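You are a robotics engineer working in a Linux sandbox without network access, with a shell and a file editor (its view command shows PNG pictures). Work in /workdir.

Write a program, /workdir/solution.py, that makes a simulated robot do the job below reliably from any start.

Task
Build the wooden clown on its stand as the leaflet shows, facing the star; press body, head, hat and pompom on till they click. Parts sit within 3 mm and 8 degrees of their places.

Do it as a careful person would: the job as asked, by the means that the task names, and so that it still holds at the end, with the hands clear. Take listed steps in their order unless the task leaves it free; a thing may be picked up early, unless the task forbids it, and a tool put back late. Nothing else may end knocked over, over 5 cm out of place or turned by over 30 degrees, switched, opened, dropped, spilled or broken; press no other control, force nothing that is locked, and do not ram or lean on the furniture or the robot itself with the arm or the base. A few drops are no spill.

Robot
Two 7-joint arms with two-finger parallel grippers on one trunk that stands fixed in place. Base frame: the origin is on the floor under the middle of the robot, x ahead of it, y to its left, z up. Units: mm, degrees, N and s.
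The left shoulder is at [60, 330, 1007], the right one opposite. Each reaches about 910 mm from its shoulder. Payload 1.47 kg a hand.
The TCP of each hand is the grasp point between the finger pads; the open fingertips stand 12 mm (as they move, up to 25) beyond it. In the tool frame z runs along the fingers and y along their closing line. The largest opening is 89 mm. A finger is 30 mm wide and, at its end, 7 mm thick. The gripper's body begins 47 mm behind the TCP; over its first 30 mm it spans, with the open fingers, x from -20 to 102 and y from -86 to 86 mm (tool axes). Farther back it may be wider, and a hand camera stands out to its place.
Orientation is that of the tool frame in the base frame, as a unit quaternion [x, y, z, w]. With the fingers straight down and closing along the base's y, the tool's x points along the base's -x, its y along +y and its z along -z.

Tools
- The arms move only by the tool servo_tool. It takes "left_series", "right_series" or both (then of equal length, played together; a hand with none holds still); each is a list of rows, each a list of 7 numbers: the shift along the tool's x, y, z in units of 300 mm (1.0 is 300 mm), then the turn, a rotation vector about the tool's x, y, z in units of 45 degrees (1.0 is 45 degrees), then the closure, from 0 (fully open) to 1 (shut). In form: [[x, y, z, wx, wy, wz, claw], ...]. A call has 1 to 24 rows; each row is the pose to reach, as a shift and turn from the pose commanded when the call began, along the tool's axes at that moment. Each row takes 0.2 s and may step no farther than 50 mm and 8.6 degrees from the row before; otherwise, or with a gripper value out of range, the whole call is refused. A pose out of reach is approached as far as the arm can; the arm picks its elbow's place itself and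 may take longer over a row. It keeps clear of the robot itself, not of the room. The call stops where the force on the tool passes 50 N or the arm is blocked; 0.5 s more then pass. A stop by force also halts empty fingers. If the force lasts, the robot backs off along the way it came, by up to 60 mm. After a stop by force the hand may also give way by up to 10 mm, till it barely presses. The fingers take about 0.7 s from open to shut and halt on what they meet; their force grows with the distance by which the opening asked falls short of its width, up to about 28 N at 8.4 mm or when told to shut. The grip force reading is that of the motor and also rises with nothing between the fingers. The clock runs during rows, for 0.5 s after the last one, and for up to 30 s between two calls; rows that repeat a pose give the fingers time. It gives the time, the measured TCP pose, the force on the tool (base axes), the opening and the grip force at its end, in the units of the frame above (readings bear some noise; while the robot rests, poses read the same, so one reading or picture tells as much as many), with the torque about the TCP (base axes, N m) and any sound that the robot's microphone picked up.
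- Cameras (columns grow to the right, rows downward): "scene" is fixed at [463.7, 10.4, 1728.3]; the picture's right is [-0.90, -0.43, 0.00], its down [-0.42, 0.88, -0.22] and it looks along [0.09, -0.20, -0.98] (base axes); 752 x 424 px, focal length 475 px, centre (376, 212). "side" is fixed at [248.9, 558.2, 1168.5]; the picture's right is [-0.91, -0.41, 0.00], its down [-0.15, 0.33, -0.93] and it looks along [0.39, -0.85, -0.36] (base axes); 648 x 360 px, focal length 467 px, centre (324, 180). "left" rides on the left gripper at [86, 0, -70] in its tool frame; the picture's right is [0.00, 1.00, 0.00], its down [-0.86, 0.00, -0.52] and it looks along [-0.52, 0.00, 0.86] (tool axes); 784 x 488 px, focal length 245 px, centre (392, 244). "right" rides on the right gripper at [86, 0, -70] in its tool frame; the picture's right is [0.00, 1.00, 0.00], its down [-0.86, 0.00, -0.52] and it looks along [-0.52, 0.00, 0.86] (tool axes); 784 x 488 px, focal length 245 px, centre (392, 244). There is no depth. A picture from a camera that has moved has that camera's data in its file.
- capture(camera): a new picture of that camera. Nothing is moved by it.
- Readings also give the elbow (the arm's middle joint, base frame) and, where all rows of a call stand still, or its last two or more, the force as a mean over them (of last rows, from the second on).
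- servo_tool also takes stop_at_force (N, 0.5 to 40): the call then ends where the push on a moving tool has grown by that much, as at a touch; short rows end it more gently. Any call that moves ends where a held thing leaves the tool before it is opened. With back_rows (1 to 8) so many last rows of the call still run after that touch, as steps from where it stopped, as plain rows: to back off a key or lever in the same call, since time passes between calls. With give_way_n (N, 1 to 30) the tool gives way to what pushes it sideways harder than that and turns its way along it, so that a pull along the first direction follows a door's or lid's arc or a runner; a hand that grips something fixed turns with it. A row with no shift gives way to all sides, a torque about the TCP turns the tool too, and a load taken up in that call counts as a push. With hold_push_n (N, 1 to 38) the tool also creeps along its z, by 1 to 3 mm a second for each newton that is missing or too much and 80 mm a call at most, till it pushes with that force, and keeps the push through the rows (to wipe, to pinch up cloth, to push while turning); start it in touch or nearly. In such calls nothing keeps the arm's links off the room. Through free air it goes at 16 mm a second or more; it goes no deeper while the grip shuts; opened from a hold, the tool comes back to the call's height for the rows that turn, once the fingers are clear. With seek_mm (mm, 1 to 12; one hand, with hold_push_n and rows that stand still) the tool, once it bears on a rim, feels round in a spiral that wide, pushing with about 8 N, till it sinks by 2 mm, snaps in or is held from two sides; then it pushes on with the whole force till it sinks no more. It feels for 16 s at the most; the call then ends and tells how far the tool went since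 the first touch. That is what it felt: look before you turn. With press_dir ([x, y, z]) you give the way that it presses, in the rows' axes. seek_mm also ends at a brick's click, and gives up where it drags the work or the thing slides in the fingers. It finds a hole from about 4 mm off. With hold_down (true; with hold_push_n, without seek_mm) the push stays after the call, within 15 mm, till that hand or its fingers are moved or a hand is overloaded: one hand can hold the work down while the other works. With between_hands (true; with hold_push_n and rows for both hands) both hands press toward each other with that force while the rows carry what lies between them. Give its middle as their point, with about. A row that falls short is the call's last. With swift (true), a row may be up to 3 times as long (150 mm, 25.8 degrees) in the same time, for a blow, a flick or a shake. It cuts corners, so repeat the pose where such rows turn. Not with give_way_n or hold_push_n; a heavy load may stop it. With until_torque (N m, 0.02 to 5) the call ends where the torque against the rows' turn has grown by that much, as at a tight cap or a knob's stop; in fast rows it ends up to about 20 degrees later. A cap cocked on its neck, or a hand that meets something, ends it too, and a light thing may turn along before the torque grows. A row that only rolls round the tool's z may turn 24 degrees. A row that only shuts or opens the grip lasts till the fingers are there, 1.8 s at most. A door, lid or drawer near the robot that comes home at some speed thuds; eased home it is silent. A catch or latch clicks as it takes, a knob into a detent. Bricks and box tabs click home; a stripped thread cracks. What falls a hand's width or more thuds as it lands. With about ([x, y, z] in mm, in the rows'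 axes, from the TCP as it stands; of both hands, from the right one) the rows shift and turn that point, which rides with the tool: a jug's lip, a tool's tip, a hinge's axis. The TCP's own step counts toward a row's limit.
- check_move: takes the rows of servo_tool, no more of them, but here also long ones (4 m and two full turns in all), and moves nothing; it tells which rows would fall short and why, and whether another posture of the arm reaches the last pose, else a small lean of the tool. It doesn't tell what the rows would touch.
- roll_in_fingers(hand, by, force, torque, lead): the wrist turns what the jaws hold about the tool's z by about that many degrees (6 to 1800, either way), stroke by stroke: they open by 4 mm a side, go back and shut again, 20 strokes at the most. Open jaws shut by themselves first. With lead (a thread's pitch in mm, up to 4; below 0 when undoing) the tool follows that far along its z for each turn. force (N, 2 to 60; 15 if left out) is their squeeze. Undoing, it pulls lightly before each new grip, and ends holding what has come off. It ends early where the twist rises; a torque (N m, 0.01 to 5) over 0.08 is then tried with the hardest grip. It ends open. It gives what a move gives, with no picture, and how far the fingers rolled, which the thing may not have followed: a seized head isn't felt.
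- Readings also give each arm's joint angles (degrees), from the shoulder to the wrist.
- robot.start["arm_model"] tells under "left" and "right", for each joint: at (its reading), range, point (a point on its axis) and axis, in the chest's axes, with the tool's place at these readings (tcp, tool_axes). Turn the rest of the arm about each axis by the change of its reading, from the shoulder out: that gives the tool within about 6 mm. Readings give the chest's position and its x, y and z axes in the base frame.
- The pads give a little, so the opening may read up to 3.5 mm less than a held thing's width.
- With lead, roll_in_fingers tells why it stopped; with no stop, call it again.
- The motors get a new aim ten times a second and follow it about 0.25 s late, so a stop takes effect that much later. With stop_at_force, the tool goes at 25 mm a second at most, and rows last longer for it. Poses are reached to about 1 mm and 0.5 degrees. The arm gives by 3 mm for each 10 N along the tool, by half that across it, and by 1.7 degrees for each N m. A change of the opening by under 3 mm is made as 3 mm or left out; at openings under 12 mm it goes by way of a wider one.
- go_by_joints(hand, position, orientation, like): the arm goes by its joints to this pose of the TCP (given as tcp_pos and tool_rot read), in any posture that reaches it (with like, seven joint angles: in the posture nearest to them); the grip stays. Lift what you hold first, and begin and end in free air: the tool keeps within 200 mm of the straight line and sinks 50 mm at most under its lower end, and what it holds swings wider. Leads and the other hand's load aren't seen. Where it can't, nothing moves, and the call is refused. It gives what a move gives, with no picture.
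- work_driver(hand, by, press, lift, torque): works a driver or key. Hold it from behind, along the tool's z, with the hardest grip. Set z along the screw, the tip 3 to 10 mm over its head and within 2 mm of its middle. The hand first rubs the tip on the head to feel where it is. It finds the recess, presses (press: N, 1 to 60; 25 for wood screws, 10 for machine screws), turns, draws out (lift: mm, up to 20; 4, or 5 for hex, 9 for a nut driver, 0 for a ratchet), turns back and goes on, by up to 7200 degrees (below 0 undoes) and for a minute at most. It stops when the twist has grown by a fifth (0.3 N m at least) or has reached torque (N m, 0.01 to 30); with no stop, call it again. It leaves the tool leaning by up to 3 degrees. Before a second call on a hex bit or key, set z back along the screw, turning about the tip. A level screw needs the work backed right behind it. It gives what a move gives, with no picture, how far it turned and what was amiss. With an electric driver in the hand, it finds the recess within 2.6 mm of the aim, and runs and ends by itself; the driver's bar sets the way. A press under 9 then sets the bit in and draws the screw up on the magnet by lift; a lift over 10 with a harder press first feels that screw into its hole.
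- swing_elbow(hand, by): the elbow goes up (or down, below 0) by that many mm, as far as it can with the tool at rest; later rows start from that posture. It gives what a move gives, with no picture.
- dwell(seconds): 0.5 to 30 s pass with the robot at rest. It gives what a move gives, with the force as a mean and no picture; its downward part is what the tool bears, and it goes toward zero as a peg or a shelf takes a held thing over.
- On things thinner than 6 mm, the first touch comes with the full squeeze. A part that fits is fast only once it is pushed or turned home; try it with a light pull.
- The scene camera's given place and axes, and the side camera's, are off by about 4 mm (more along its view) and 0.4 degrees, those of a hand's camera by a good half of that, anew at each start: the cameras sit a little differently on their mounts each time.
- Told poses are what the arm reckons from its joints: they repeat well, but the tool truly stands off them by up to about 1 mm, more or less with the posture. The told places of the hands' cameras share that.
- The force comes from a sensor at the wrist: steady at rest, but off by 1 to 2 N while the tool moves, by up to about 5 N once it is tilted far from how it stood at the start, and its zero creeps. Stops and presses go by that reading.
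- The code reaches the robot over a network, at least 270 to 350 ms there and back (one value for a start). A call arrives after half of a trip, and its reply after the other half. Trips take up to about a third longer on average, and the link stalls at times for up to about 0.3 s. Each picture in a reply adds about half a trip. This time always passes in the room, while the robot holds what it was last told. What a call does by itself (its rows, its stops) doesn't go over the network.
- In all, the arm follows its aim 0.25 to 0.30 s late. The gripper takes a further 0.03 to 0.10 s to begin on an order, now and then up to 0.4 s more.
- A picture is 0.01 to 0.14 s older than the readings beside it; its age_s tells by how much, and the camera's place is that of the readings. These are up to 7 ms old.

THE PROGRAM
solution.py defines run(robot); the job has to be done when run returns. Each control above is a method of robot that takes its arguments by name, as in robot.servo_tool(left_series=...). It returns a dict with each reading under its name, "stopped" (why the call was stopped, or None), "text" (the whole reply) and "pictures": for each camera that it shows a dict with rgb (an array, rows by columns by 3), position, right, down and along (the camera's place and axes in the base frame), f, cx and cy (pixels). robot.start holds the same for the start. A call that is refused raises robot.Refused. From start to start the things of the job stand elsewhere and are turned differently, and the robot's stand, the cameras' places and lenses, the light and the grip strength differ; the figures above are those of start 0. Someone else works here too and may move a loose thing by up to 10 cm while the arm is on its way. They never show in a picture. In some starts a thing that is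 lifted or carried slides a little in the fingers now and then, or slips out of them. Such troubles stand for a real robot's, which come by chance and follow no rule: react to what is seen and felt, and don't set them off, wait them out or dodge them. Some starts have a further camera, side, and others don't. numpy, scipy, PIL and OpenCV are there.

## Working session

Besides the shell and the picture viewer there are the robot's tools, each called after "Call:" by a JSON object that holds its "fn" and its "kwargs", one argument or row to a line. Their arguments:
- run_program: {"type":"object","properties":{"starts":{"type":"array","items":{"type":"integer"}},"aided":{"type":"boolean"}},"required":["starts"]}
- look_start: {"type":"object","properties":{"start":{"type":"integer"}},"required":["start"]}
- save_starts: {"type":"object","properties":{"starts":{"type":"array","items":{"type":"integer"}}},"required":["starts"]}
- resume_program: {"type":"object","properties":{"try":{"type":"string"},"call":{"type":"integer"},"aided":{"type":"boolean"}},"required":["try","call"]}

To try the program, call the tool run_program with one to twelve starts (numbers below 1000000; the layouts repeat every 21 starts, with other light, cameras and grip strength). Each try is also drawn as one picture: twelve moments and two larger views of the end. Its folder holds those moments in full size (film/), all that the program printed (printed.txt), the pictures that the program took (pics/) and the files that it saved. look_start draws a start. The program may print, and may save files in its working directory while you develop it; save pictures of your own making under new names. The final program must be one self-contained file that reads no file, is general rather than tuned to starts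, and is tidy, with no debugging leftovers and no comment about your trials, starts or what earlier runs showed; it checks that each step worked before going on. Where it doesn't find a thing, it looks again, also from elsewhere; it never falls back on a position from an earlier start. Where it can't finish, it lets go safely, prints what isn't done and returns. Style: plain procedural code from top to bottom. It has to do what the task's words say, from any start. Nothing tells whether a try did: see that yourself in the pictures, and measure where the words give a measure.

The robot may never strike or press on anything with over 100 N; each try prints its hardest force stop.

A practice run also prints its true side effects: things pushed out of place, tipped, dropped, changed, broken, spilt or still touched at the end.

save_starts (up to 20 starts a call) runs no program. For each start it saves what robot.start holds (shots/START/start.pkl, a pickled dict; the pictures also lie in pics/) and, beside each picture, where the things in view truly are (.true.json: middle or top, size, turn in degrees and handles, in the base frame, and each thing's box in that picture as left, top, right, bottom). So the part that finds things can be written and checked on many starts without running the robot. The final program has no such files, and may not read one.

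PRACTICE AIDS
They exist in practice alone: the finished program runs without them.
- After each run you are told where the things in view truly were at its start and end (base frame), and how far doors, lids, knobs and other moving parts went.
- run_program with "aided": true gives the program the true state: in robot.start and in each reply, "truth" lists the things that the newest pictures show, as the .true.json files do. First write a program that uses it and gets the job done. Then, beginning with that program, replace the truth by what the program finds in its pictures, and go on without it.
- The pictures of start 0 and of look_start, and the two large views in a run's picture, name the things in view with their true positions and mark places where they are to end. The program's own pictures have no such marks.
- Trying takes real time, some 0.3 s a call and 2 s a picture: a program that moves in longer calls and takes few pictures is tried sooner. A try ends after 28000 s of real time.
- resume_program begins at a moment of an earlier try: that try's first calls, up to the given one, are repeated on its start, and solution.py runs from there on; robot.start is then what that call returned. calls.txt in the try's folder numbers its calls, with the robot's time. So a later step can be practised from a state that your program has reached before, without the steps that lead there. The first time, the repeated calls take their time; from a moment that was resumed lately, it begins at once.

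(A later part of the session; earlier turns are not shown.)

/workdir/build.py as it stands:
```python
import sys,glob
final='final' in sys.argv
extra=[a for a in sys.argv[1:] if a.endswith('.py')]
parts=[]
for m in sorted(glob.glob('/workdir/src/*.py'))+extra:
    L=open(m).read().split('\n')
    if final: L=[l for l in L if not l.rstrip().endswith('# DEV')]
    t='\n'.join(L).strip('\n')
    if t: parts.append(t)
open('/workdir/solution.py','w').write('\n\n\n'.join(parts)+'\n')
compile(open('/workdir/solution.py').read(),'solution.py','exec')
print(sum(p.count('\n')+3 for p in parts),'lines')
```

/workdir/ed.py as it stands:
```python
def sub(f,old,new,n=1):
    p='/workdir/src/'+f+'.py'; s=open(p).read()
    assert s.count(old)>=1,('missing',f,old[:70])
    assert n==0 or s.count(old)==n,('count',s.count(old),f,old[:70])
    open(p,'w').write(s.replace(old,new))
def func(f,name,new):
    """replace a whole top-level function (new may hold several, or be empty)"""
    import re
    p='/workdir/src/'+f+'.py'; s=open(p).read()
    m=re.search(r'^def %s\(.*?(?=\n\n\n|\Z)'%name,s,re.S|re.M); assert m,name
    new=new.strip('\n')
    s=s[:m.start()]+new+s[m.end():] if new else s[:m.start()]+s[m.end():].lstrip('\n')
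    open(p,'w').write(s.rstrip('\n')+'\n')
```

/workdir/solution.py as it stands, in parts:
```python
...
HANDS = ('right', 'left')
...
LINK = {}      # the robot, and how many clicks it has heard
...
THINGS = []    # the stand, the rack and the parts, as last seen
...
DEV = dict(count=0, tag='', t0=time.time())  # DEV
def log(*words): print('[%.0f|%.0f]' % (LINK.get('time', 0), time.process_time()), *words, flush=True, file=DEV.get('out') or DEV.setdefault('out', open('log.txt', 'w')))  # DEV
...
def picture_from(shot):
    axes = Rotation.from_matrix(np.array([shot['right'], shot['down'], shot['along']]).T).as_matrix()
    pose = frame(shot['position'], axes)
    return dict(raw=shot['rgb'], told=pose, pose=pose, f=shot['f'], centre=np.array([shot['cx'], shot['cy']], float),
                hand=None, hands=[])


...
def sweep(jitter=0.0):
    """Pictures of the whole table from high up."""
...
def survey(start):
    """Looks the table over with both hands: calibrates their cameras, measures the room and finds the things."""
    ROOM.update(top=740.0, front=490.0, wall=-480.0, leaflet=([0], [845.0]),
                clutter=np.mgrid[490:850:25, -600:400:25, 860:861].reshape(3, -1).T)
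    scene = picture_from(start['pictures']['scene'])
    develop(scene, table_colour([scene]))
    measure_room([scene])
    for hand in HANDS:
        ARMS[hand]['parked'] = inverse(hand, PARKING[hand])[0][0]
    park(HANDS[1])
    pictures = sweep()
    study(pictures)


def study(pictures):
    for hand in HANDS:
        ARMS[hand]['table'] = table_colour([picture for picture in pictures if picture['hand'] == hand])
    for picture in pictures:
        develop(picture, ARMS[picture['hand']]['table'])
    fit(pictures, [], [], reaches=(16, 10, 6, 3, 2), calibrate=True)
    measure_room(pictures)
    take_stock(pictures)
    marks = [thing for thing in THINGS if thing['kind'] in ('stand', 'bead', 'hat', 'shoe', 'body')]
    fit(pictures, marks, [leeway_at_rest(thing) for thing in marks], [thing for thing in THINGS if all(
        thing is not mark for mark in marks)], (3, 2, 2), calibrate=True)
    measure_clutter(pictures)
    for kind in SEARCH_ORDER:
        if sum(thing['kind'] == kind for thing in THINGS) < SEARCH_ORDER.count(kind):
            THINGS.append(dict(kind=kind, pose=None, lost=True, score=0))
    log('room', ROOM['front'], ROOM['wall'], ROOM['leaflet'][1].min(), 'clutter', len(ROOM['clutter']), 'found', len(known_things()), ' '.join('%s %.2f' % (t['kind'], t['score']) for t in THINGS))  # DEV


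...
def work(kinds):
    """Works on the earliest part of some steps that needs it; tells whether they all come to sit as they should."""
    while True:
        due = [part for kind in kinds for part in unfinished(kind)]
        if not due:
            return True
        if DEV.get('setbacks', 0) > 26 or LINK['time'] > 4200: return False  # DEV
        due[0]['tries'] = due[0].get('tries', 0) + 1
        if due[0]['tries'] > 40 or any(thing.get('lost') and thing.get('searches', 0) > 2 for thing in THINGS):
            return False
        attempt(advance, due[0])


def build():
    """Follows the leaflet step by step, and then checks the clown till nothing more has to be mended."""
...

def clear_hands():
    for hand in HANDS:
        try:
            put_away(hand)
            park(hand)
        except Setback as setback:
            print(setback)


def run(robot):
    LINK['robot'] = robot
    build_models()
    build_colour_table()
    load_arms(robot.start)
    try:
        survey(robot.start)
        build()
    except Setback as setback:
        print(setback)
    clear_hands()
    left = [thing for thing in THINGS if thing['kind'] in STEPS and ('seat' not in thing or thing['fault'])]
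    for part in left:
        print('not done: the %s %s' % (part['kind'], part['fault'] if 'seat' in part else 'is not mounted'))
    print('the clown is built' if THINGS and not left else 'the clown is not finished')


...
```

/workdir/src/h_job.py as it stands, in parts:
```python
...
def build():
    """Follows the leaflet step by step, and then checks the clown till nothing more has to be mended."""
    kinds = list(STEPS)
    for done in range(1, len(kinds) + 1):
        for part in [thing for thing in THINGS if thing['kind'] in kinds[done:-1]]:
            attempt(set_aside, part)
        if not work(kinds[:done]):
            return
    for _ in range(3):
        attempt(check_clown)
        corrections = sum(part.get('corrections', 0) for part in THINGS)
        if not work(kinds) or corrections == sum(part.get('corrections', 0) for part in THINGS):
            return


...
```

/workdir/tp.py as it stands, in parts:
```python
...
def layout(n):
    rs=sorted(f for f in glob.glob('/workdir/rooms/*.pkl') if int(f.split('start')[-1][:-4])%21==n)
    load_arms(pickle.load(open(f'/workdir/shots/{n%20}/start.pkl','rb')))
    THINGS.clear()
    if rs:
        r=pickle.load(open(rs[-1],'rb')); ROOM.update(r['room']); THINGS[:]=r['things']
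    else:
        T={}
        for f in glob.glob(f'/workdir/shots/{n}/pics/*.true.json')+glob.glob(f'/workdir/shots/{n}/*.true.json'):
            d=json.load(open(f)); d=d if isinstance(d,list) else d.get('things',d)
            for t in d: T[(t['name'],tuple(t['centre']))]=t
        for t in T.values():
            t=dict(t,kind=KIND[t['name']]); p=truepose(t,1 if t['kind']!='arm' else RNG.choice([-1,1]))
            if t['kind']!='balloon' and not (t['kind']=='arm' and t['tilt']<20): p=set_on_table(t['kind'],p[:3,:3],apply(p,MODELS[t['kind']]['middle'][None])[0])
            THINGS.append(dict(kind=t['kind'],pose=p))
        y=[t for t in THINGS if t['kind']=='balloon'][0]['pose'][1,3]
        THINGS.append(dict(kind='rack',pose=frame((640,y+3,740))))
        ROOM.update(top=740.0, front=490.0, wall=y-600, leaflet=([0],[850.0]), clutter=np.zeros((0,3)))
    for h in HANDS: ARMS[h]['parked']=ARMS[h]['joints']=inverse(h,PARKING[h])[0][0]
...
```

```bash
cd /workdir; cat > e.py <<'E'
from ed import *
func('h_job','attempt','''
def attempt(action, *arguments):
    """Does something and tells whether it worked.  What went wrong is printed."""
    try:
        action(*arguments)
    except (Setback, LINK['robot'].Refused, LookupError, ValueError) as setback:
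        log('SETBACK', setback)  # DEV
        DEV['setbacks'] = DEV.get('setbacks', 0) + 1  # DEV
        if not isinstance(setback, Setback): import traceback; log('EXCEPTION', traceback.format_exc())  # DEV
        print(setback)
        return False
    return True


def insist(action, *arguments):
    """Attempts something till it works, three times at most; tells whether it did."""
    return any(attempt(action, *arguments) for _ in range(3))
''')
sub('h_job',"""        attempt(advance, due[0])
""","""        if not attempt(advance, due[0]):
            due[0]['setbacks'] = due[0].get('setbacks', 0) + 1
""")
sub('h_job',"attempt(check_clown)","insist(check_clown)")
func('h_job','clear_hands','')
sub('h_job',"""    try:
        survey(robot.start)
        build()
    except Setback as setback:
        print(setback)
    clear_hands()
""","""    if insist(survey, robot.start):
        attempt(build)
    for hand in HANDS:
        insist(put_away, hand)
        insist(park, hand)
""")
sub('e_survey',"""    scene = picture_from(start['pictures']['scene'])
""","""    THINGS.clear()
    scene = picture_from(start['pictures']['scene'])
""")
sub('e_survey',"""    pictures = sweep()
    study(pictures)
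""","""    study(sweep())
""")
sub('e_survey',"""def study(pictures):
""","""def study(pictures):
    \"\"\"Learns the cameras' colours and mounts, the room and the things from the pictures of a sweep.\"\"\"
""")
E
./py e.py; ./py build.py final; awk 'length>120' solution.py | wc -l; awk 'length>125' solution.py | wc -l;  awk 'length>130' solution.py | wc -l; grep -n "DEV\|log(" solution.py; ./py -m pyflakes solution.py 2>&1 | head; cat py
```

```text
2801 lines
18
3
2
333:    levels = np.log((np.arange(64) * 4 + 2 + 6.0) / 134)
781:        grey = np.log(picture['rgb'].mean(2) + 10)
786:        speckle = np.log(speckle[row, column] + 1e-3)
python3.13: No module named pyflakes
#!/bin/bash
OMP_NUM_THREADS=1 OPENBLAS_NUM_THREADS=1 PYTHONPATH=$PYTHONPATH:/workdir exec python3 "$@"
```

```bash
cd /workdir; cat src/c_vision.py | grep -v "# DEV$"
```

```text
# ---------------------------------------------------------------- pictures and colours

CAMERA_MOUNT = frame((85.6, 0, -70.4), turn('YZ', -31, 90))
MOUNT_DOUBT = np.repeat([2.5, 0.2], 3)
PLACE_DOUBT = 0.3      # how far a hand may be off its told place, from one posture to the next
ARM_DOUBT = 0.8        # and how far the whole arm may be
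FINGER_EDGES = np.array([[(-12, 44.45, 11), (12, 44.45, 11)], [(-14.2, 44.5, -20), (-14.2, 44.5, 8)],
                         [(14.7, 47.5, 11.3), (14.7, 50.5, 11.3)], [(16, 51.1, 9), (16, 51.45, -1)]])
OWN_BODY_ROW = 412     # below this row a hand camera sees its own gripper
COLOUR_LINES = {       # ends of a line in (log red/green, log blue/green) relative to the table, and its width
    TABLE: ((0.0, 0.0), (0.015, -0.015), 0.035), WHITE: ((0.10, -0.05), (0.14, -0.09), 0.04),
    DARK: ((0.08, -0.02), (0.13, -0.07), 0.05), RED: ((0.65, -0.05), (2.4, 0.0), 0.18),
    BLUE: ((-0.22, 0.24), (-1.3, 0.6), 0.11), YELLOW: ((0.2, -0.8), (0.3, -1.9), 0.12),
    WOOD: ((0.25, -0.28), (0.42, -0.62), 0.07), GREEN: ((-0.5, -0.13), (-1.6, -0.25), 0.11)}


def build_colour_table():
    """For every balanced colour, in 64 steps a channel, how likely each colour class is."""
    levels = np.log((np.arange(64) * 4 + 2 + 6.0) / 134)
    red, green, blue = (axis.ravel() for axis in np.meshgrid(levels, levels, levels, indexing='ij'))
    chroma, light = np.stack([red - green, blue - green], 1), (red + green + blue) / 3
    grain = 0.022 * np.exp(-light)
    likely = np.zeros((len(light), len(COLOUR_LINES)))
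    for colour, (start, end, width) in COLOUR_LINES.items():
        line = np.subtract(end, start)
        along = np.clip((chroma - start) @ line / (line @ line), 0, 1)
        off = length(chroma - start - along[:, None] * line) / np.hypot(width, grain)
        likely[:, colour] = (1 + off ** 2 / 6) ** -4
    likely[:, TABLE] /= (1 + np.exp(-(light + 1.1) / 0.1)) * (1 + np.exp((light - 0.3) / 0.04))
    likely[:, WHITE] /= 1 + np.exp(-(light + 0.5) / 0.1)
    likely[:, DARK] /= 1 + np.exp((light + 0.25) / 0.06)
    MODELS['colours'] = (likely / (likely.sum(1, keepdims=True) + 0.003)).astype(np.float32)


def colour_index(rgb):
    steps = np.clip(rgb * 0.25, 0, 63).astype(np.int32)
    return (steps[..., 0] << 12) + (steps[..., 1] << 6) + steps[..., 2]


def project(picture, points):
    """Pixels and depths of points (... x 3) in the base frame."""
    local = (points - picture['pose'][:3, 3]) @ picture['pose'][:3, :3]
    depth = np.maximum(local[..., 2], 1.0)
    return local[..., :2] / depth[..., None] * picture['f'] + picture['centre'], depth


def rays(picture, pixels):
    """The directions of pixels, scaled to unit depth."""
    flat = (pixels - picture['centre']) / picture['f']
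    return np.concatenate([flat, np.ones(flat.shape[:-1] + (1,))], -1) @ picture['pose'][:3, :3].T


def within(picture, pixels, border=1):
    size = np.array([picture['raw'].shape[1], OWN_BODY_ROW if picture['hand'] else picture['raw'].shape[0]])
    return ((pixels >= border) & (pixels < size - border)).all(-1)


def index_at(picture, points):
    """The colours that a picture shows at these points, and whether it shows the points at all."""
    pixels, _ = project(picture, points)
    seen = within(picture, pixels)
    column, row = np.where(seen, pixels[..., 0], 0).astype(int), np.where(seen, pixels[..., 1], 0).astype(int)
    return picture['index'][row, column], seen & picture['clear'][row, column]


def table_colour(pictures):
    """The median colour of what lies low in front of the robot, which is mostly table."""
    x, y = np.meshgrid(np.arange(520, 820, 4.0), np.arange(-450, 200, 4.0))
    spots = np.stack([x.ravel(), y.ravel(), np.full(x.size, ROOM['top'])], 1)
    samples = []
    for picture in pictures:
        pixels = project(picture, spots)[0]
        pixels = pixels[within(picture, pixels)].astype(int)
        samples.append(cv2.blur(picture['raw'], (3, 3))[pixels[:, 1], pixels[:, 0]] + 1.0)
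    samples = np.concatenate(samples)
    return np.median(samples / samples[:, 1:2], 0) * np.median(samples[:, 1])


def develop(picture, table):
    """Balances a picture on the table's colour, and marks the pixels that the hands leave clear."""
    picture['rgb'] = picture['raw'] * (128 / table).astype(np.float32)
    picture['index'] = colour_index(cv2.GaussianBlur(picture['rgb'], (0, 0), 0.7))
    picture['clear'] = uncovered(picture, picture['hands'])


def uncovered(picture, bodies):
    """The pixels in which none of some bodies shows; bodies are (pieces, pose) pairs."""
    covered = np.zeros(picture['raw'].shape[:2], np.uint8)
    for pieces, pose in bodies:
        for piece in pieces:
            pixels, depth = project(picture, apply(pose, piece['corners']))
            if (depth > 5).all():
                cv2.fillConvexPoly(covered, cv2.convexHull(pixels.astype(np.int32)), 1)
    return cv2.dilate(covered, np.ones((3, 3))) == 0


# ---------------------------------------------------------------- fitting models to outlines

def first_hits(origin, directions, bodies):
    """For each ray the depth of the first piece met, and that piece."""
    depth, met = np.full(len(directions), np.inf), np.full(len(directions), None, object)
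    axis = unit(unit(directions).mean(0))
    cone = np.arccos(np.clip((unit(directions) @ axis).min(), -1, 1))
    for pieces, pose in bodies:
        start, way = (origin - pose[:3, 3]) @ pose[:3, :3], directions @ pose[:3, :3]
        offsets = np.array([piece['middle'] for piece in pieces]) - start
        ranges = length(offsets)
        spans = np.arcsin(np.minimum(1, np.array([piece['radius'] for piece in pieces]) / ranges))
        spans[spans > 1.57] = np.pi
        for i in np.flatnonzero(np.radians(angle_between(offsets, axis @ pose[:3, :3])) < cone + spans):
            near = np.flatnonzero(unit(way) @ offsets[i] >= np.cos(spans[i]) * ranges[i])
            planes = pieces[i]['planes']
            slope = way[near] @ planes[:, :3].T + 1e-12
            cross = -(planes[:, :3] @ start + planes[:, 3]) / slope
            enter = np.where(slope < 0, cross, -np.inf).max(1)
            hit = (enter < np.where(slope > 0, cross, np.inf).min(1)) & (enter > 5) & (enter < depth[near])
            depth[near[hit]], met[near[hit]] = enter[hit], pieces[i]
    return depth, met


def outline(picture, pieces, pose, others, spacing=2.0):
    """The visible stretches of a model's outline at which the colour changes."""
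    rows = []
    for piece in pieces:
        pixels, depth = project(picture, apply(pose, piece['corners']))
        if depth.min() < 20 or not piece['weight']:
            continue
        ring = cv2.convexHull(pixels.astype(np.float32), returnPoints=False)[:, 0]
        following = np.roll(ring, -1)
        sides = pixels[following] - pixels[ring]
        run = np.r_[0, np.cumsum(length(sides))]
        count = int(np.clip(run[-1] / spacing, 10, 90))
        marks = (np.arange(count) + 0.5) / count * run[-1]
        side = np.searchsorted(run, marks) - 1
        share = (marks - run[side]) / length(sides)[side]
        a, b = ring[side], following[side]
        share = share * depth[a] / (share * depth[a] + (1 - share) * depth[b])
        points = piece['corners'][a] + share[:, None] * (piece['corners'][b] - piece['corners'][a])
        rows.append((points, unit(sides[side])[:, ::-1] * [1, -1], np.full(count, piece, object),
                     ))
    if not rows:
        return None
    points, normals, owner = (np.concatenate([row[i] for row in rows]) for i in range(3))
    pixels, depth = project(picture, apply(pose, points))
    probes = np.concatenate([pixels - 0.5 * normals, pixels + 1.2 * normals])
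    reach, met = first_hits(picture['pose'][:3, 3], rays(picture, probes), [(pieces, pose)] + others)
    count = len(points)
    good = within(picture, pixels, 4)
    for i in np.flatnonzero(good):
        beyond = met[count + i]
        hidden = reach[count + i] < depth[i] - 4
        alike = beyond is not None and set(beyond['colours']) & set(owner[i]['colours'])
        good[i] = met[i] is owner[i] and not hidden and not alike
    if good.sum() < 3:
        return None
    colours = np.zeros((good.sum(), len(COLOUR_LINES)), np.float32)
    for i, piece in enumerate(owner[good]):
        colours[i, list(piece['colours'])] = 1
    rough = np.array([piece['rough'] for piece in owner[good]])
    return dict(points=points[good], normals=normals[good], pixels=pixels[good], colours=colours, pose=pose,
                fuzzy=rough > 0.5, coarse=np.hypot(1, rough * picture['f'] / depth[good]),
                weights=np.array([piece['weight'] for piece in owner[good]]))


def find_edges(picture, line, reach):
    """For each point of an outline: how many coarse pixels out the picture's edge lies, and how well it fits."""
    steps = np.arange(-reach - 3, reach + 3.1, 0.5)
    outward = line['normals'] * line['coarse'][:, None]
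    profile = 0
    for side in (-0.8, 0, 0.8):
        spots = (line['pixels'] + side * outward[:, ::-1] * [1, -1] - 0.5)[:, None] + outward[:, None] * steps[:, None]
        profile = profile + cv2.remap(picture['rgb'], spots.astype(np.float32), None, cv2.INTER_LINEAR,
                                      borderMode=cv2.BORDER_REPLICATE) / 3
    own = (MODELS['colours'][colour_index(profile)] * line['colours'][:, None]).sum(2)
    middle = np.arange(6, len(steps) - 6)
    drop = sum(own[:, middle - k] - own[:, middle + k] for k in (2, 3, 4, 5)) / 4
    drop[(line['colours'].sum(1) != 1) & ~line['fuzzy']] = 0.7
    profile[line['fuzzy']] = 25 * own[line['fuzzy'], :, None]
    slope = length(profile[:, 4:] + profile[:, 3:-1] - profile[:, 1:-3] - profile[:, :-4]) / 3
    before, peak, after = (slope[:, middle - 2 + k] for k in (-1, 0, 1))
    fitness = (peak >= before) * (peak > after) * peak / (peak + 12) * (0.1 + np.clip(drop, 0, 0.9))
    best = (fitness * np.exp(-0.5 * (steps[middle] / reach) ** 2)).argmax(1)
    pick = np.arange(len(best)), best
    fraction = 0.5 * (before[pick] - after[pick]) / np.minimum(before[pick] - 2 * peak[pick] + after[pick], -1e-6)
    return steps[middle][best] + 0.5 * np.clip(fraction, -1, 1), fitness[pick]


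def bodies_in(picture, things):
    return picture['hands'] + [(MODELS[thing['kind']]['pieces'], thing['pose']) for thing in things]


def finger_outline(picture):
    """The straight edges that a camera sees of its own open fingers."""
    shares = np.linspace(0, 1, 10)[:, None]
    points = np.concatenate([start + shares * (end - start) for start, end in FINGER_EDGES])
    ways = np.repeat(unit(FINGER_EDGES[:, 1] - FINGER_EDGES[:, 0]), len(shares), 0)
    points, ways = np.r_[points, points * [1, -1, 1]], np.r_[ways, ways * [-1, 1, -1]]
    tool = picture['told'] @ invert(CAMERA_MOUNT)
    pixels = project(picture, apply(tool, points))[0]
    normals = unit(project(picture, apply(tool, points + ways))[0] - pixels)[:, ::-1] * [1, -1]
    return dict(points=points, normals=normals, pixels=pixels, weights=np.full(len(points), 0.5),
                colours=np.eye(len(COLOUR_LINES))[[DARK] * len(points)], pose=tool,
                fuzzy=np.zeros(len(points), bool), coarse=np.ones(len(points)))


def edge_slopes(picture, line):
    """An outline's points in the base frame, and how far each moves outward in the picture per mm."""
    points = apply(line['pose'], line['points'])
    flat = (line['pixels'] - picture['centre']) / picture['f']
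    local = np.c_[line['normals'], -(line['normals'] * flat).sum(1)]
    scale = picture['f'] / project(picture, points)[1] / line['coarse']
    return points, local @ picture['pose'][:3, :3].T * scale[:, None]


def fit(pictures, things, leeways, around=(), reaches=(6, 4, 3, 2, 2), anchor=None, calibrate=False):
    """Moves the things' poses until their outlines lie on the edges in the pictures.

    A leeway is (axes, shifts, turns): how far a thing may well be from where it is thought to be,
    along and about those axes.  Each picture may have been taken a little off its told place; the
    poses come out as the anchor hand reckons them.  When calibrating, the cameras' mounts are
    fitted too.  Each thing gets 'shown', how many points of its outline are in view, and
    'support', the share of them that was found.
    """
    first = [thing['pose'].copy() for thing in things]
    slip_at, mount_at = 6 * len(things), 6 * len(things) + 3 * len(pictures)
    size = mount_at + 12
    prior = np.zeros((size, size))
    for t, (axes, shifts, turns) in enumerate(leeways):
        prior[6 * t:, 6 * t:][:3, :3] = axes / np.square(shifts) @ axes.T
        prior[6 * t:, 6 * t:][3:6, 3:6] = axes / np.square(turns) @ axes.T
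    shared = np.array([[a['hand'] == b['hand'] != anchor for a in pictures] for b in pictures]) * ARM_DOUBT ** 2
    shared = shared + np.eye(len(pictures)) * PLACE_DOUBT ** 2
    prior[slip_at:mount_at, slip_at:mount_at] = np.kron(np.linalg.inv(shared), np.eye(3))
    prior[mount_at:, mount_at:] = np.diag(np.tile(MOUNT_DOUBT, 2) ** -2)
    slips = np.zeros((len(pictures), 3))
    for reach in reaches:
        blocks = []
        for p, picture in enumerate(pictures):
            picture['pose'] = picture['told'] @ ARMS[picture['hand']]['mount']
            for t, thing in list(enumerate(things)) + [(-1, None)] * calibrate:
                view = picture if thing is None else dict(picture, pose=shifted(picture['pose'], slips[p]))
                if thing is None:
                    line = finger_outline(view)
                else:
                    others = bodies_in(view, [other for other in [*things, *around] if other is not thing])
                    line = outline(view, MODELS[thing['kind']]['pieces'], thing['pose'], others)
                if line is None:
                    continue
                points, push = edge_slopes(view, line)
                slopes = np.zeros((len(points), size))
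                if thing is not None:
                    slopes[:, 6 * t:][:, :6] = np.c_[push, np.radians(np.cross(points - centre_of(thing), push))]
                    slopes[:, slip_at + 3 * p:][:, :3] = -push
                if calibrate:
                    axes, lever = view['pose'][:3, :3], points - view['pose'][:3, 3]
                    slopes[:, mount_at + 6 * HANDS.index(view['hand']):][:, :6] = -np.c_[
                        push @ axes, np.radians(np.cross(lever, push) @ axes)]
                blocks.append((slopes, *find_edges(view, line, reach), line['weights'], np.full(len(points), t)))
        if not blocks:
            for thing in things:
                thing.update(support=0.0, shown=0)
            return
        slopes, offset, fitness, weights, owner = (np.concatenate(column) for column in zip(*blocks))
        drift = [np.r_[centre_of(thing) - centre_of(dict(thing, pose=start)),
                       to_vector(thing['pose'][:3, :3] @ start[:3, :3].T)] for thing, start in zip(things, first)]
        mounts = [np.r_[ARMS[hand]['mount'][:3, 3], to_vector(ARMS[hand]['mount'][:3, :3])] for hand in HANDS]
        drift = np.concatenate(drift + [slips.ravel()] + mounts)
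        step = np.zeros(size)
        for _ in range(4):
            trust = weights * fitness / (1 + ((offset - slopes @ step) / (0.3 * reach)) ** 2)
            weighted = slopes.T * trust
            step = np.linalg.solve(weighted @ slopes + prior, weighted @ offset - prior @ drift)
        slips += step[slip_at:mount_at].reshape(-1, 3)
        for hand, change in zip(HANDS, step[mount_at:].reshape(2, 6) * calibrate):
            ARMS[hand]['mount'] = ARMS[hand]['mount'] @ frame(change[:3], from_vector(change[3:]))
        found = np.minimum(fitness / 0.3, 1) * (np.abs(offset - slopes @ step) < 1.3)
        for t, thing in enumerate(things):
            thing['pose'] = nudged(thing['kind'], thing['pose'], step[6 * t:6 * t + 6])
            thing['shown'] = (owner == t).sum()
            thing['support'] = found[owner == t].sum() / (thing['shown'] + 5)
    for picture in pictures:
        picture['pose'] = picture['told'] @ ARMS[picture['hand']]['mount']


def centre_of(thing):
    return apply(thing['pose'], MODELS[thing['kind']]['middle'][None])[..., 0, :]


def nudged(kind, poses, steps):
    """Poses shifted by steps[..., :3] and turned about the part's middle by steps[..., 3:]."""
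    middle = MODELS[kind]['middle']
    rotation = from_vector(steps[..., 3:]) @ poses[..., :3, :3]
    return frame(poses[..., :3, :3] @ middle + poses[..., :3, 3] + steps[..., :3] - rotation @ middle, rotation)
```

```bash
cd /workdir; cat src/c_vision2.py | grep -v "# DEV$"
```

```text
# ---------------------------------------------------------------- finding things

SEARCH_ORDER = ('rack', 'stand', 'balloon', 'body', 'head', 'ruff', 'hair', 'hat', 'shoe', 'shoe', 'arm', 'arm',
                'bead', 'bead', 'frill', 'frill', 'pompom')
SURE = dict(rack=1.3, stand=1.1, balloon=1.4, body=1.35, head=1.3, ruff=1.35, hair=1.45, hat=1.1, shoe=1.45, arm=1.35,
            bead=1.1, frill=1.15, pompom=1.35)       # scores from which a find is beyond doubt
LYING = ('body', 'head', 'arm')
SLABS = ('stand', 'rack')
MAIN_COLOURS = dict(rack=[WOOD], stand=[DARK], balloon=[GREEN], body=[BLUE], head=[WHITE], ruff=[WHITE], hair=[RED],
                    hat=[BLUE, YELLOW, WOOD], shoe=[RED], arm=[YELLOW], bead=[BLUE, YELLOW, WOOD], frill=[WHITE], pompom=[WHITE, DARK])


def likeness(pictures, kind, poses):
    """How well a part at each of these poses agrees with the colours in and round its image."""
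    model = MODELS[kind]
    points = apply(poses, model['probes']).astype(np.float32)
    normals = (model['normals'] @ np.swapaxes(poses[:, :3, :3], 1, 2)).astype(np.float32)
    main = MODELS['colours'][:, MAIN_COLOURS[kind]].sum(1)
    inner, inner_count, outer, outer_count = 0, 0.05, 0, 0.05
    for picture in pictures:
        facing = (unit(picture['pose'][:3, 3] - points) * normals).sum(-1)
        index, seen = index_at(picture, points)
        weight = seen * np.maximum(facing, 0) * model['weights']
        agreement = MODELS['colours'][index, model['colours']]
        if len(MAIN_COLOURS[kind]) > 1:
            agreement = 0.4 * agreement + 0.6 * main[index]
        inner = inner + (weight * (agreement - 0.7 * MODELS['colours'][index, TABLE])).sum(1)
        inner_count = inner_count + weight.sum(1)
        index, seen = index_at(picture, points + (3 + 4 * (kind in SLABS)) * normals)
        weight = seen * (np.abs(facing) < 0.3) * model['weights']
        outer = outer + (weight * (main[index] - 0.5 * MODELS['colours'][index, TABLE])).sum(1)
        outer_count = outer_count + weight.sum(1)
    middles = apply(poses, model['middle'][None])[:, 0]
    on_table = (middles[:, 0] > ROOM['front'] - 10) & (edge_gap(middles) > 3)
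    return np.where(on_table, inner / inner_count - 0.5 * outer / outer_count, -1)


def ground(points):
    """The height at which things rest below some points: on the table, the stand's plate or the rack."""
    height = np.full(points.shape[:-1], ROOM['top'])
    for thing in known_things():
        if thing['kind'] in SLABS:
            size = MODELS[thing['kind']]['pieces'][0]['corners'].max(0)
            local = (points - thing['pose'][:3, 3]) @ thing['pose'][:3, :2]
            height[(np.abs(local) < size[:2] - 1.5).all(-1)] = ROOM['top'] + size[2]
    return height


def set_on_table(kind, rotations, middles, lifts=0.0, anywhere=False):
    """Poses with these rotations, the part's middle over these spots and its lowest point on the table or ground."""
    model = MODELS[kind]
    poses = frame(middles - rotations @ model['middle'], rotations)
    hull = apply(poses, model['hull'])
    poses[..., 2, 3] += lifts + ((ground(hull) if anywhere else ROOM['top']) - hull[..., 2]).max(-1)
    return poses


def view_past(picture, things, anywhere):
    """A picture without some known things; in a search anywhere, the bare plate and rack count as table."""
    bodies, index = list(picture['hands']), picture['index']
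    for thing in things:
        pieces = MODELS[thing['kind']]['pieces']
        if anywhere and thing['kind'] in SLABS:
            bare = MODELS['colours'][index, pieces[0]['colours'][0]] > 0.4
            bare &= ~uncovered(picture, [(pieces[:1], thing['pose'])])
            index, pieces = np.where(bare, colour_index(np.full(3, 128)), index), pieces[1:]
        bodies.append((pieces, thing['pose']))
    return dict(picture, index=index, clear=uncovered(picture, bodies))


def likely_spots(pictures, kind, height, near, reach, anywhere):
    """Places over the table where the pictures agree on a part's main colours."""
    spots = np.mgrid[ROOM['front'] + (8 if anywhere else 20):880:4, ROOM['wall']:280:4, height:height + 1].reshape(3, -1).T
    spots = spots[(length(spots[:, :2] - near[:2]) < reach) & (edge_gap(spots) > 6)]
    spots[:, 2] += (ground(spots) - ROOM['top']) * anywhere
    votes, views = np.zeros(len(spots)), 0.7
    for picture in pictures:
        index, seen = index_at(picture, spots)
        votes, views = votes + seen * MODELS['colours'][index][:, MAIN_COLOURS[kind]].sum(1), views + seen
    votes, found = votes / views, []
    while len(votes) and votes.max() > 0.2 and len(found) < 40:
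        around = length(spots - spots[votes.argmax()])
        close = around < MODELS[kind]['radius']
        found.append(np.average(spots[close], 0, votes[close] ** 3))
        votes[(length(spots - found[-1]) < 0.8 * MODELS[kind]['radius']) | (around < 6)] = 0
    return found


def scatter(kind, spot, rests, count):
    """Rotations and middles of a part resting anyhow near a spot."""
    return (turn('Z', RNG.uniform(0, 360, count)) @ rests[RNG.integers(len(rests), size=count)],
            spot + RNG.normal(0, 0.15 * MODELS[kind]['radius'], (count, 3)))


def anneal(pictures, kind, spot, rests, anywhere):
    """The pose near a spot that best agrees with the pictures: one of rest, unless the part may be leaning."""
    model, leaning = MODELS[kind], anywhere or kind in ('arm', 'balloon')
    count = 150 if len(rests) > 1 else 80
    rotations, middles = scatter(kind, spot, rests, count)
    lifts = np.full(count, 2.0 * (kind == 'balloon'))
    for scale in np.geomspace(1, 0.1, 12 if len(rests) > 1 else 8):
        poses = set_on_table(kind, rotations, middles, lifts, anywhere)
        scores = likeness(pictures, kind, poses)
        best = np.argsort(-scores)[np.arange(count) % max(2, int(count * 0.2 * scale))]
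        fresh = np.arange(count) >= 2
        free = (RNG.random(count) < 0.4) * fresh * leaning
        swings = RNG.normal(0, 20 * scale, (count, 3)) * np.c_[free, free, fresh]
        swings[:, 2] += 180 * fresh * (RNG.random(count) < 0.1)
        rotations = from_vector(swings * [1, 1, 0]) @ turn('Z', swings[:, 2]) @ rotations[best]
        middles = middles[best] + RNG.normal(0, (2 + 0.12 * model['radius']) * scale, (count, 3)) * fresh[:, None]
        lifts = np.maximum(0, lifts[best] + RNG.normal(0, 4 * scale, count) * free)
    return poses[scores.argmax()], scores.max()


def clearance(thing):
    """How high a thing's lowest point is over the ground."""
    hull = apply(thing['pose'], MODELS[thing['kind']]['hull'])
    return (hull[:, 2] - (ROOM['top'] if thing['kind'] in SLABS else ground(hull))).min()


def leeway_at_rest(thing):
    """A thing that stands flat on the ground is kept so; any other may lie anyhow."""
    standing = abs(thing['pose'][2, 2]) > 0.9999 and abs(clearance(thing)) < 1.5
    return (np.eye(3), (5, 5, 0.2), (0.05, 0.05, 15)) if standing else (np.eye(3), (5, 5, 2), (10, 10, 15))


def spin_to_marks(pictures, thing, around):
    """Turns a head or an arm about its axis if its marks agree far better with the pictures then; tells if so.

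    The thing gets 'marked', how clearly the marks were seen where they belong.
    """
    model, (colour, axis) = MODELS[thing['kind']], SPINS[thing['kind']]
    angles = (np.arange(0, 360, 6.0) + 180) % 360 - 180
    poses = thing['pose'] @ axis @ frame(rotation=turn('Z', angles)) @ invert(axis)
    points, facings = apply(poses, model['marks']), model['facings'] @ np.swapaxes(poses[:, :3, :3], 1, 2)
    plain = [piece for piece in model['pieces'] if colour not in piece['colours']]
    votes = np.zeros(len(angles))
    for picture in pictures:
        eye = picture['pose'][:3, 3]
        index, seen = index_at(picture, points)
        weights = seen * np.maximum(0, (unit(eye - points) * facings).sum(-1))
        shown = np.nonzero(weights)
        if len(shown[0]):
            bodies = bodies_in(picture, around) + [(plain, thing['pose'])]
            depth, met = first_hits(eye, unit(points[shown] - eye), bodies)
            alike = np.array([piece is not None and colour in piece['colours'] for piece in met])
            weights[shown] *= (depth > length(points[shown] - eye) - 1.5) & ~alike
            closeness = min(1, 160 / length(centre_of(thing) - eye))
            votes += 5 * closeness * (weights * (MODELS['colours'][index, colour] - 0.35)).mean(1)
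    best = (votes - np.abs(angles) / 1000).argmax()
    best = best * (votes[best] > votes[0] + 0.25)
    thing.update(pose=poses[best], marked=votes[best])
    return best > 0


def turn_to_tufts(pictures, thing, around, margin):
    """Turns the pompom about its middle if its tufts, bald cap and hole agree better with the pictures; tells if so."""
    axis, count = thing['pose'][:3, 2], 700
    middle = thing['pose'][:3, 3] + 7.5 * axis
    heights = np.linspace(-1, 1, count)
    ways = np.r_[[axis], turn('ZY', 137.5 * np.arange(count), np.degrees(np.arccos(heights)))[:, :, 2]]
    tufted = np.interp(ways @ ways.T, (-0.85, -0.72, -0.45, -0.1), (0, -1, -1, 1))
    votes = np.zeros(len(ways))
    for picture in pictures:
        eye, points = picture['pose'][:3, 3], middle + 8.2 * ways
        scale = picture['f'] / project(picture, middle)[1]
        facing = (unit(eye - points) * ways).sum(1)
        seen = index_at(picture, points)[1] & (facing > 0.15)
        seen &= first_hits(eye, unit(points - eye), bodies_in(picture, around))[0] > length(points - eye)
        if (seen & (facing > 0.4)).sum() < 25:
            continue
        grey = np.log(picture['rgb'].mean(2) + 10)
        blurs = [cv2.GaussianBlur(grey, (0, 0), size * scale) for size in (0.5, 1.0, 2.6)]
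        speckle = cv2.GaussianBlur(np.abs(grey - blurs[0]), (0, 0), 0.6 * scale)
        column, row = np.where(seen[:, None], project(picture, points)[0], 0).astype(int).T
        weights = seen * np.clip(facing - 0.35, 0, 0.4)
        speckle = np.log(speckle[row, column] + 1e-3)
        speckle = np.clip(speckle - np.percentile(speckle[weights > 0], 75) + 0.55, -0.5, 0.5)
        closeness = min(1, scale / 2) ** 2
        votes += closeness * tufted @ (weights * speckle) / 15
        column, row = np.where(seen[:, None], project(picture, middle + 7.2 * ways)[0], 0).astype(int).T
        pitted = seen * np.minimum(facing, 0.6) * np.clip(((blurs[2] - blurs[1])[row, column] - 0.12) * 8, -1.2, 2)
        votes += closeness * pitted[(ways @ ways.T).argmin(1)]
    best = votes.argmax() * (votes.max() > 2 * max(votes[0], 0) + margin)
    thing['pose'] = frame(middle, swing_between(axis, ways[best])) @ shifted(thing['pose'], -middle)
    return best > 0


def refine(pictures, thing, around, reaches=(6, 4, 3, 2, 2), anchor=None, leeway=None):
    """Fits a single thing to the pictures and scores it."""
    fit(pictures, [thing], [leeway or leeway_at_rest(thing)], around, reaches, anchor)
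    if thing['kind'] in SPINS and not thing.get('steady') and spin_to_marks(pictures, thing, around):
        fit(pictures, [thing], [leeway or leeway_at_rest(thing)], around, reaches, anchor)
    thing['score'] = likeness(pictures, thing['kind'], thing['pose'][None])[0] + thing['support']
    return thing


def best_spin(pictures, thing, around, rests):
    """Tries turns about a thing's middle that mainly move its small features, and keeps the best fit."""
    kind, angles = thing['kind'], np.arange(0, 360, 8.0)
    for _ in range(2 if len(rests) > 1 else int(kind in (*SLABS, 'shoe'))):
        axes = thing['pose'][:3, :3]
        spins = [turn('Z', [180]) @ axes]
        if len(rests) > 1:
            spins += [axes @ turn(axis, angles) @ turn('Y', flip) for axis in 'XZ' for flip in (0, 180)]
            spins += [scatter(kind, 0, rests, 500)[0]]
        spins = np.concatenate(spins)
        spins = spins[angle_between(spins[:, :, 1], axes[:, 1]) > 15]
        poses = frame(centre_of(thing) - spins @ MODELS[kind]['middle'], spins)
        rival = refine(pictures, dict(kind=kind, pose=poses[likeness(pictures, kind, poses).argmax()]), around)
        if rival['score'] < thing['score']:
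            break
        thing = rival
    return thing


def settle(pictures, thing, around):
    """Lays a find flat on the ground if it nearly lies so.  A shoe's outline tells which way up it is."""
    kind, axes = thing['kind'], thing['pose'][:3, :3]
    if abs(axes[2, 2]) < 0.94 or kind in ('arm', 'balloon'):
        return thing
    flats = []
    for over in (0, 180)[:1 + (kind == 'shoe')]:
        turned = axes @ turn('Y', over)
        up = np.sign(turned[2, 2]) * UP
        turned = swing_between(turned[:, 2], up) @ turned
        flat = dict(kind=kind, pose=set_on_table(kind, turned, centre_of(thing), anywhere=True))
        flats.append(refine(pictures, flat, around))
    flat = max(flats, key=lambda flat: flat['support'] + 0.015 * flat['pose'][2, 2])
    return flat if flat['support'] > thing['support'] - 0.07 and flat['score'] > thing['score'] - 0.25 else thing


def look_for(pictures, kind, around, near=np.zeros(3), reach=np.inf, anywhere=False, seeds=5):
    """The best find of a part among things already known, or None.  A part that may be anywhere may lie anyhow."""
    model = MODELS[kind]
    views = [view_past(picture, around, anywhere) for picture in pictures]
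    rests = model['rests'] if anywhere or kind in LYING else np.eye(3)[None]
    main = model['probes'][np.isin(model['colours'], MAIN_COLOURS[kind])]
    height = np.percentile(apply(set_on_table(kind, rests, np.zeros(3)), main)[..., 2], 60)
    spots, finds = [], []
    for spot in likely_spots(views, kind, height, near, reach, anywhere):
        close = sorted((view for view in views if within(view, project(view, spot)[0], 15)),
                       key=lambda view: project(view, spot)[1])[:7]
        if close:
            poses = set_on_table(kind, *scatter(kind, spot, rests, 30), anywhere=anywhere)
            spots.append((likeness(close, kind, poses).max(), spot, close))
    spots.sort(key=lambda spot: -spot[0])
    candidates = [(*anneal(close, kind, spot, rests, anywhere), close) for _, spot, close in (spots * seeds)[:seeds]]
    candidates.sort(key=lambda candidate: -candidate[1])
    for rank, (pose, score, close) in enumerate(candidates):
        sure = any(find['score'] > SURE[kind] for find in finds)
        if score < 0.15 or sure and (rank > 3 or score < candidates[0][1] - 0.3):
            break
        thing = refine(close, dict(kind=kind, pose=pose), around)
        if thing['support'] > 0.3:
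            thing = best_spin(close, thing, around, rests)
            thing = settle(close, thing, around) if anywhere else thing
        finds.append(thing)
    return max(finds, key=lambda thing: thing['score'], default=None)
```

```bash
cd /workdir; for f in src/*.py; do awk -v f=$f 'length>120 && !/# DEV$/ {print f":"NR": "$0}' $f; done
```

```text
src/a_head.py:23: STEPS = dict(      # the leaflet: each part's seats on the stand (x, y, z, turn), how far its peg goes in, and whose it is
src/b_shapes.py:8:              pompom=[(4.8, 0), (8.5, 5.3), (8.4, 8), (6.7, 13), (2.5, 15.8)])     # what is firm in the pleated and the fuzzy parts
src/b_shapes2.py:42:         balloon=[lathe((GREEN,), [(3, 82), (7.4, 86.6), (11.5, 93.6), (13.4, 100.6), (12.4, 107.6), (8.6, 113), (3, 115.4)]),
src/c_vision2.py:10:                     hat=[BLUE, YELLOW, WOOD], shoe=[RED], arm=[YELLOW], bead=[BLUE, YELLOW, WOOD], frill=[WHITE], pompom=[WHITE, DARK])
src/c_vision2.py:73:     spots = np.mgrid[ROOM['front'] + (8 if anywhere else 20):880:4, ROOM['wall']:280:4, height:height + 1].reshape(3, -1).T
src/d_arms.py:234:     return all((free_gaps(hand, way[some], obstacles) >= needed[some]).all() for some in (coarse, ~coarse) if some.any())
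src/d_arms.py:427:                    hands=[(hand_pieces(ARMS[h]['opening'])[:10 if h == hand else None], ARMS[h]['pose']) for h in HANDS])
src/e_survey.py:18:             aside = inverse(OTHER[hand], frame((560, other['pivots'][0][1], 950), other['pose'][:3, :3]), other['joints'])
src/e_survey.py:77:             for point, facing in zip(apply(thing['pose'], model['marks'][:10]), model['facings'] @ thing['pose'][:3, :3].T):
src/f_plan.py:260:         costs, places, postures = (column[0] for column in rate_places(hand, poses[None], grips, widths, obstacles, LIFT))
src/f_plan.py:342:                                            move_of('set down', hand, grips[index], widths[index], rated, totals.argmin())]))
src/f_plan.py:357:     axes = aim(RNG.uniform(-110, 110, count), RNG.uniform(0, 65, count), RNG.choice(4, count) * 90 + RNG.normal(0, 5, count))
src/f_plan.py:375:         gaps = distance_to(model['core'], apply(invert(shifted(start, strokes[:, None] * way)), near)).min(1, initial=20)
src/g_hands.py:192:     best = snug = refine(pictures, dict(part, pose=settled, steady=steady), around, (4, 3, 2, 2), hand, hold_leeway(hand))
src/g_hands.py:257:     pieces = [solid(piece['colours'], apply(the(kind).get('seat', frame()), piece['corners']), piece['weight'], piece['rough'])
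src/g_hands.py:564:     if hand_gap((part['pose'] @ move['grip'])[None], ARMS[taker]['opening'], apply(ARMS[giver]['pose'], fingers))[0] < 0:
src/g_hands.py:627:     tool = find_entry(hand, kind, shifted(tool, RNG.normal(0, min(0.4 * part.get('peg misses', 0), 1), 3) * [1, 1, 0]), drop)
src/h_job.py:75:     for kinds, height, slopes in ((('pompom',), 180, (65, 65)), (('shoe', 'arm', 'head', 'balloon'), middle, (70, 70, 45))):
```

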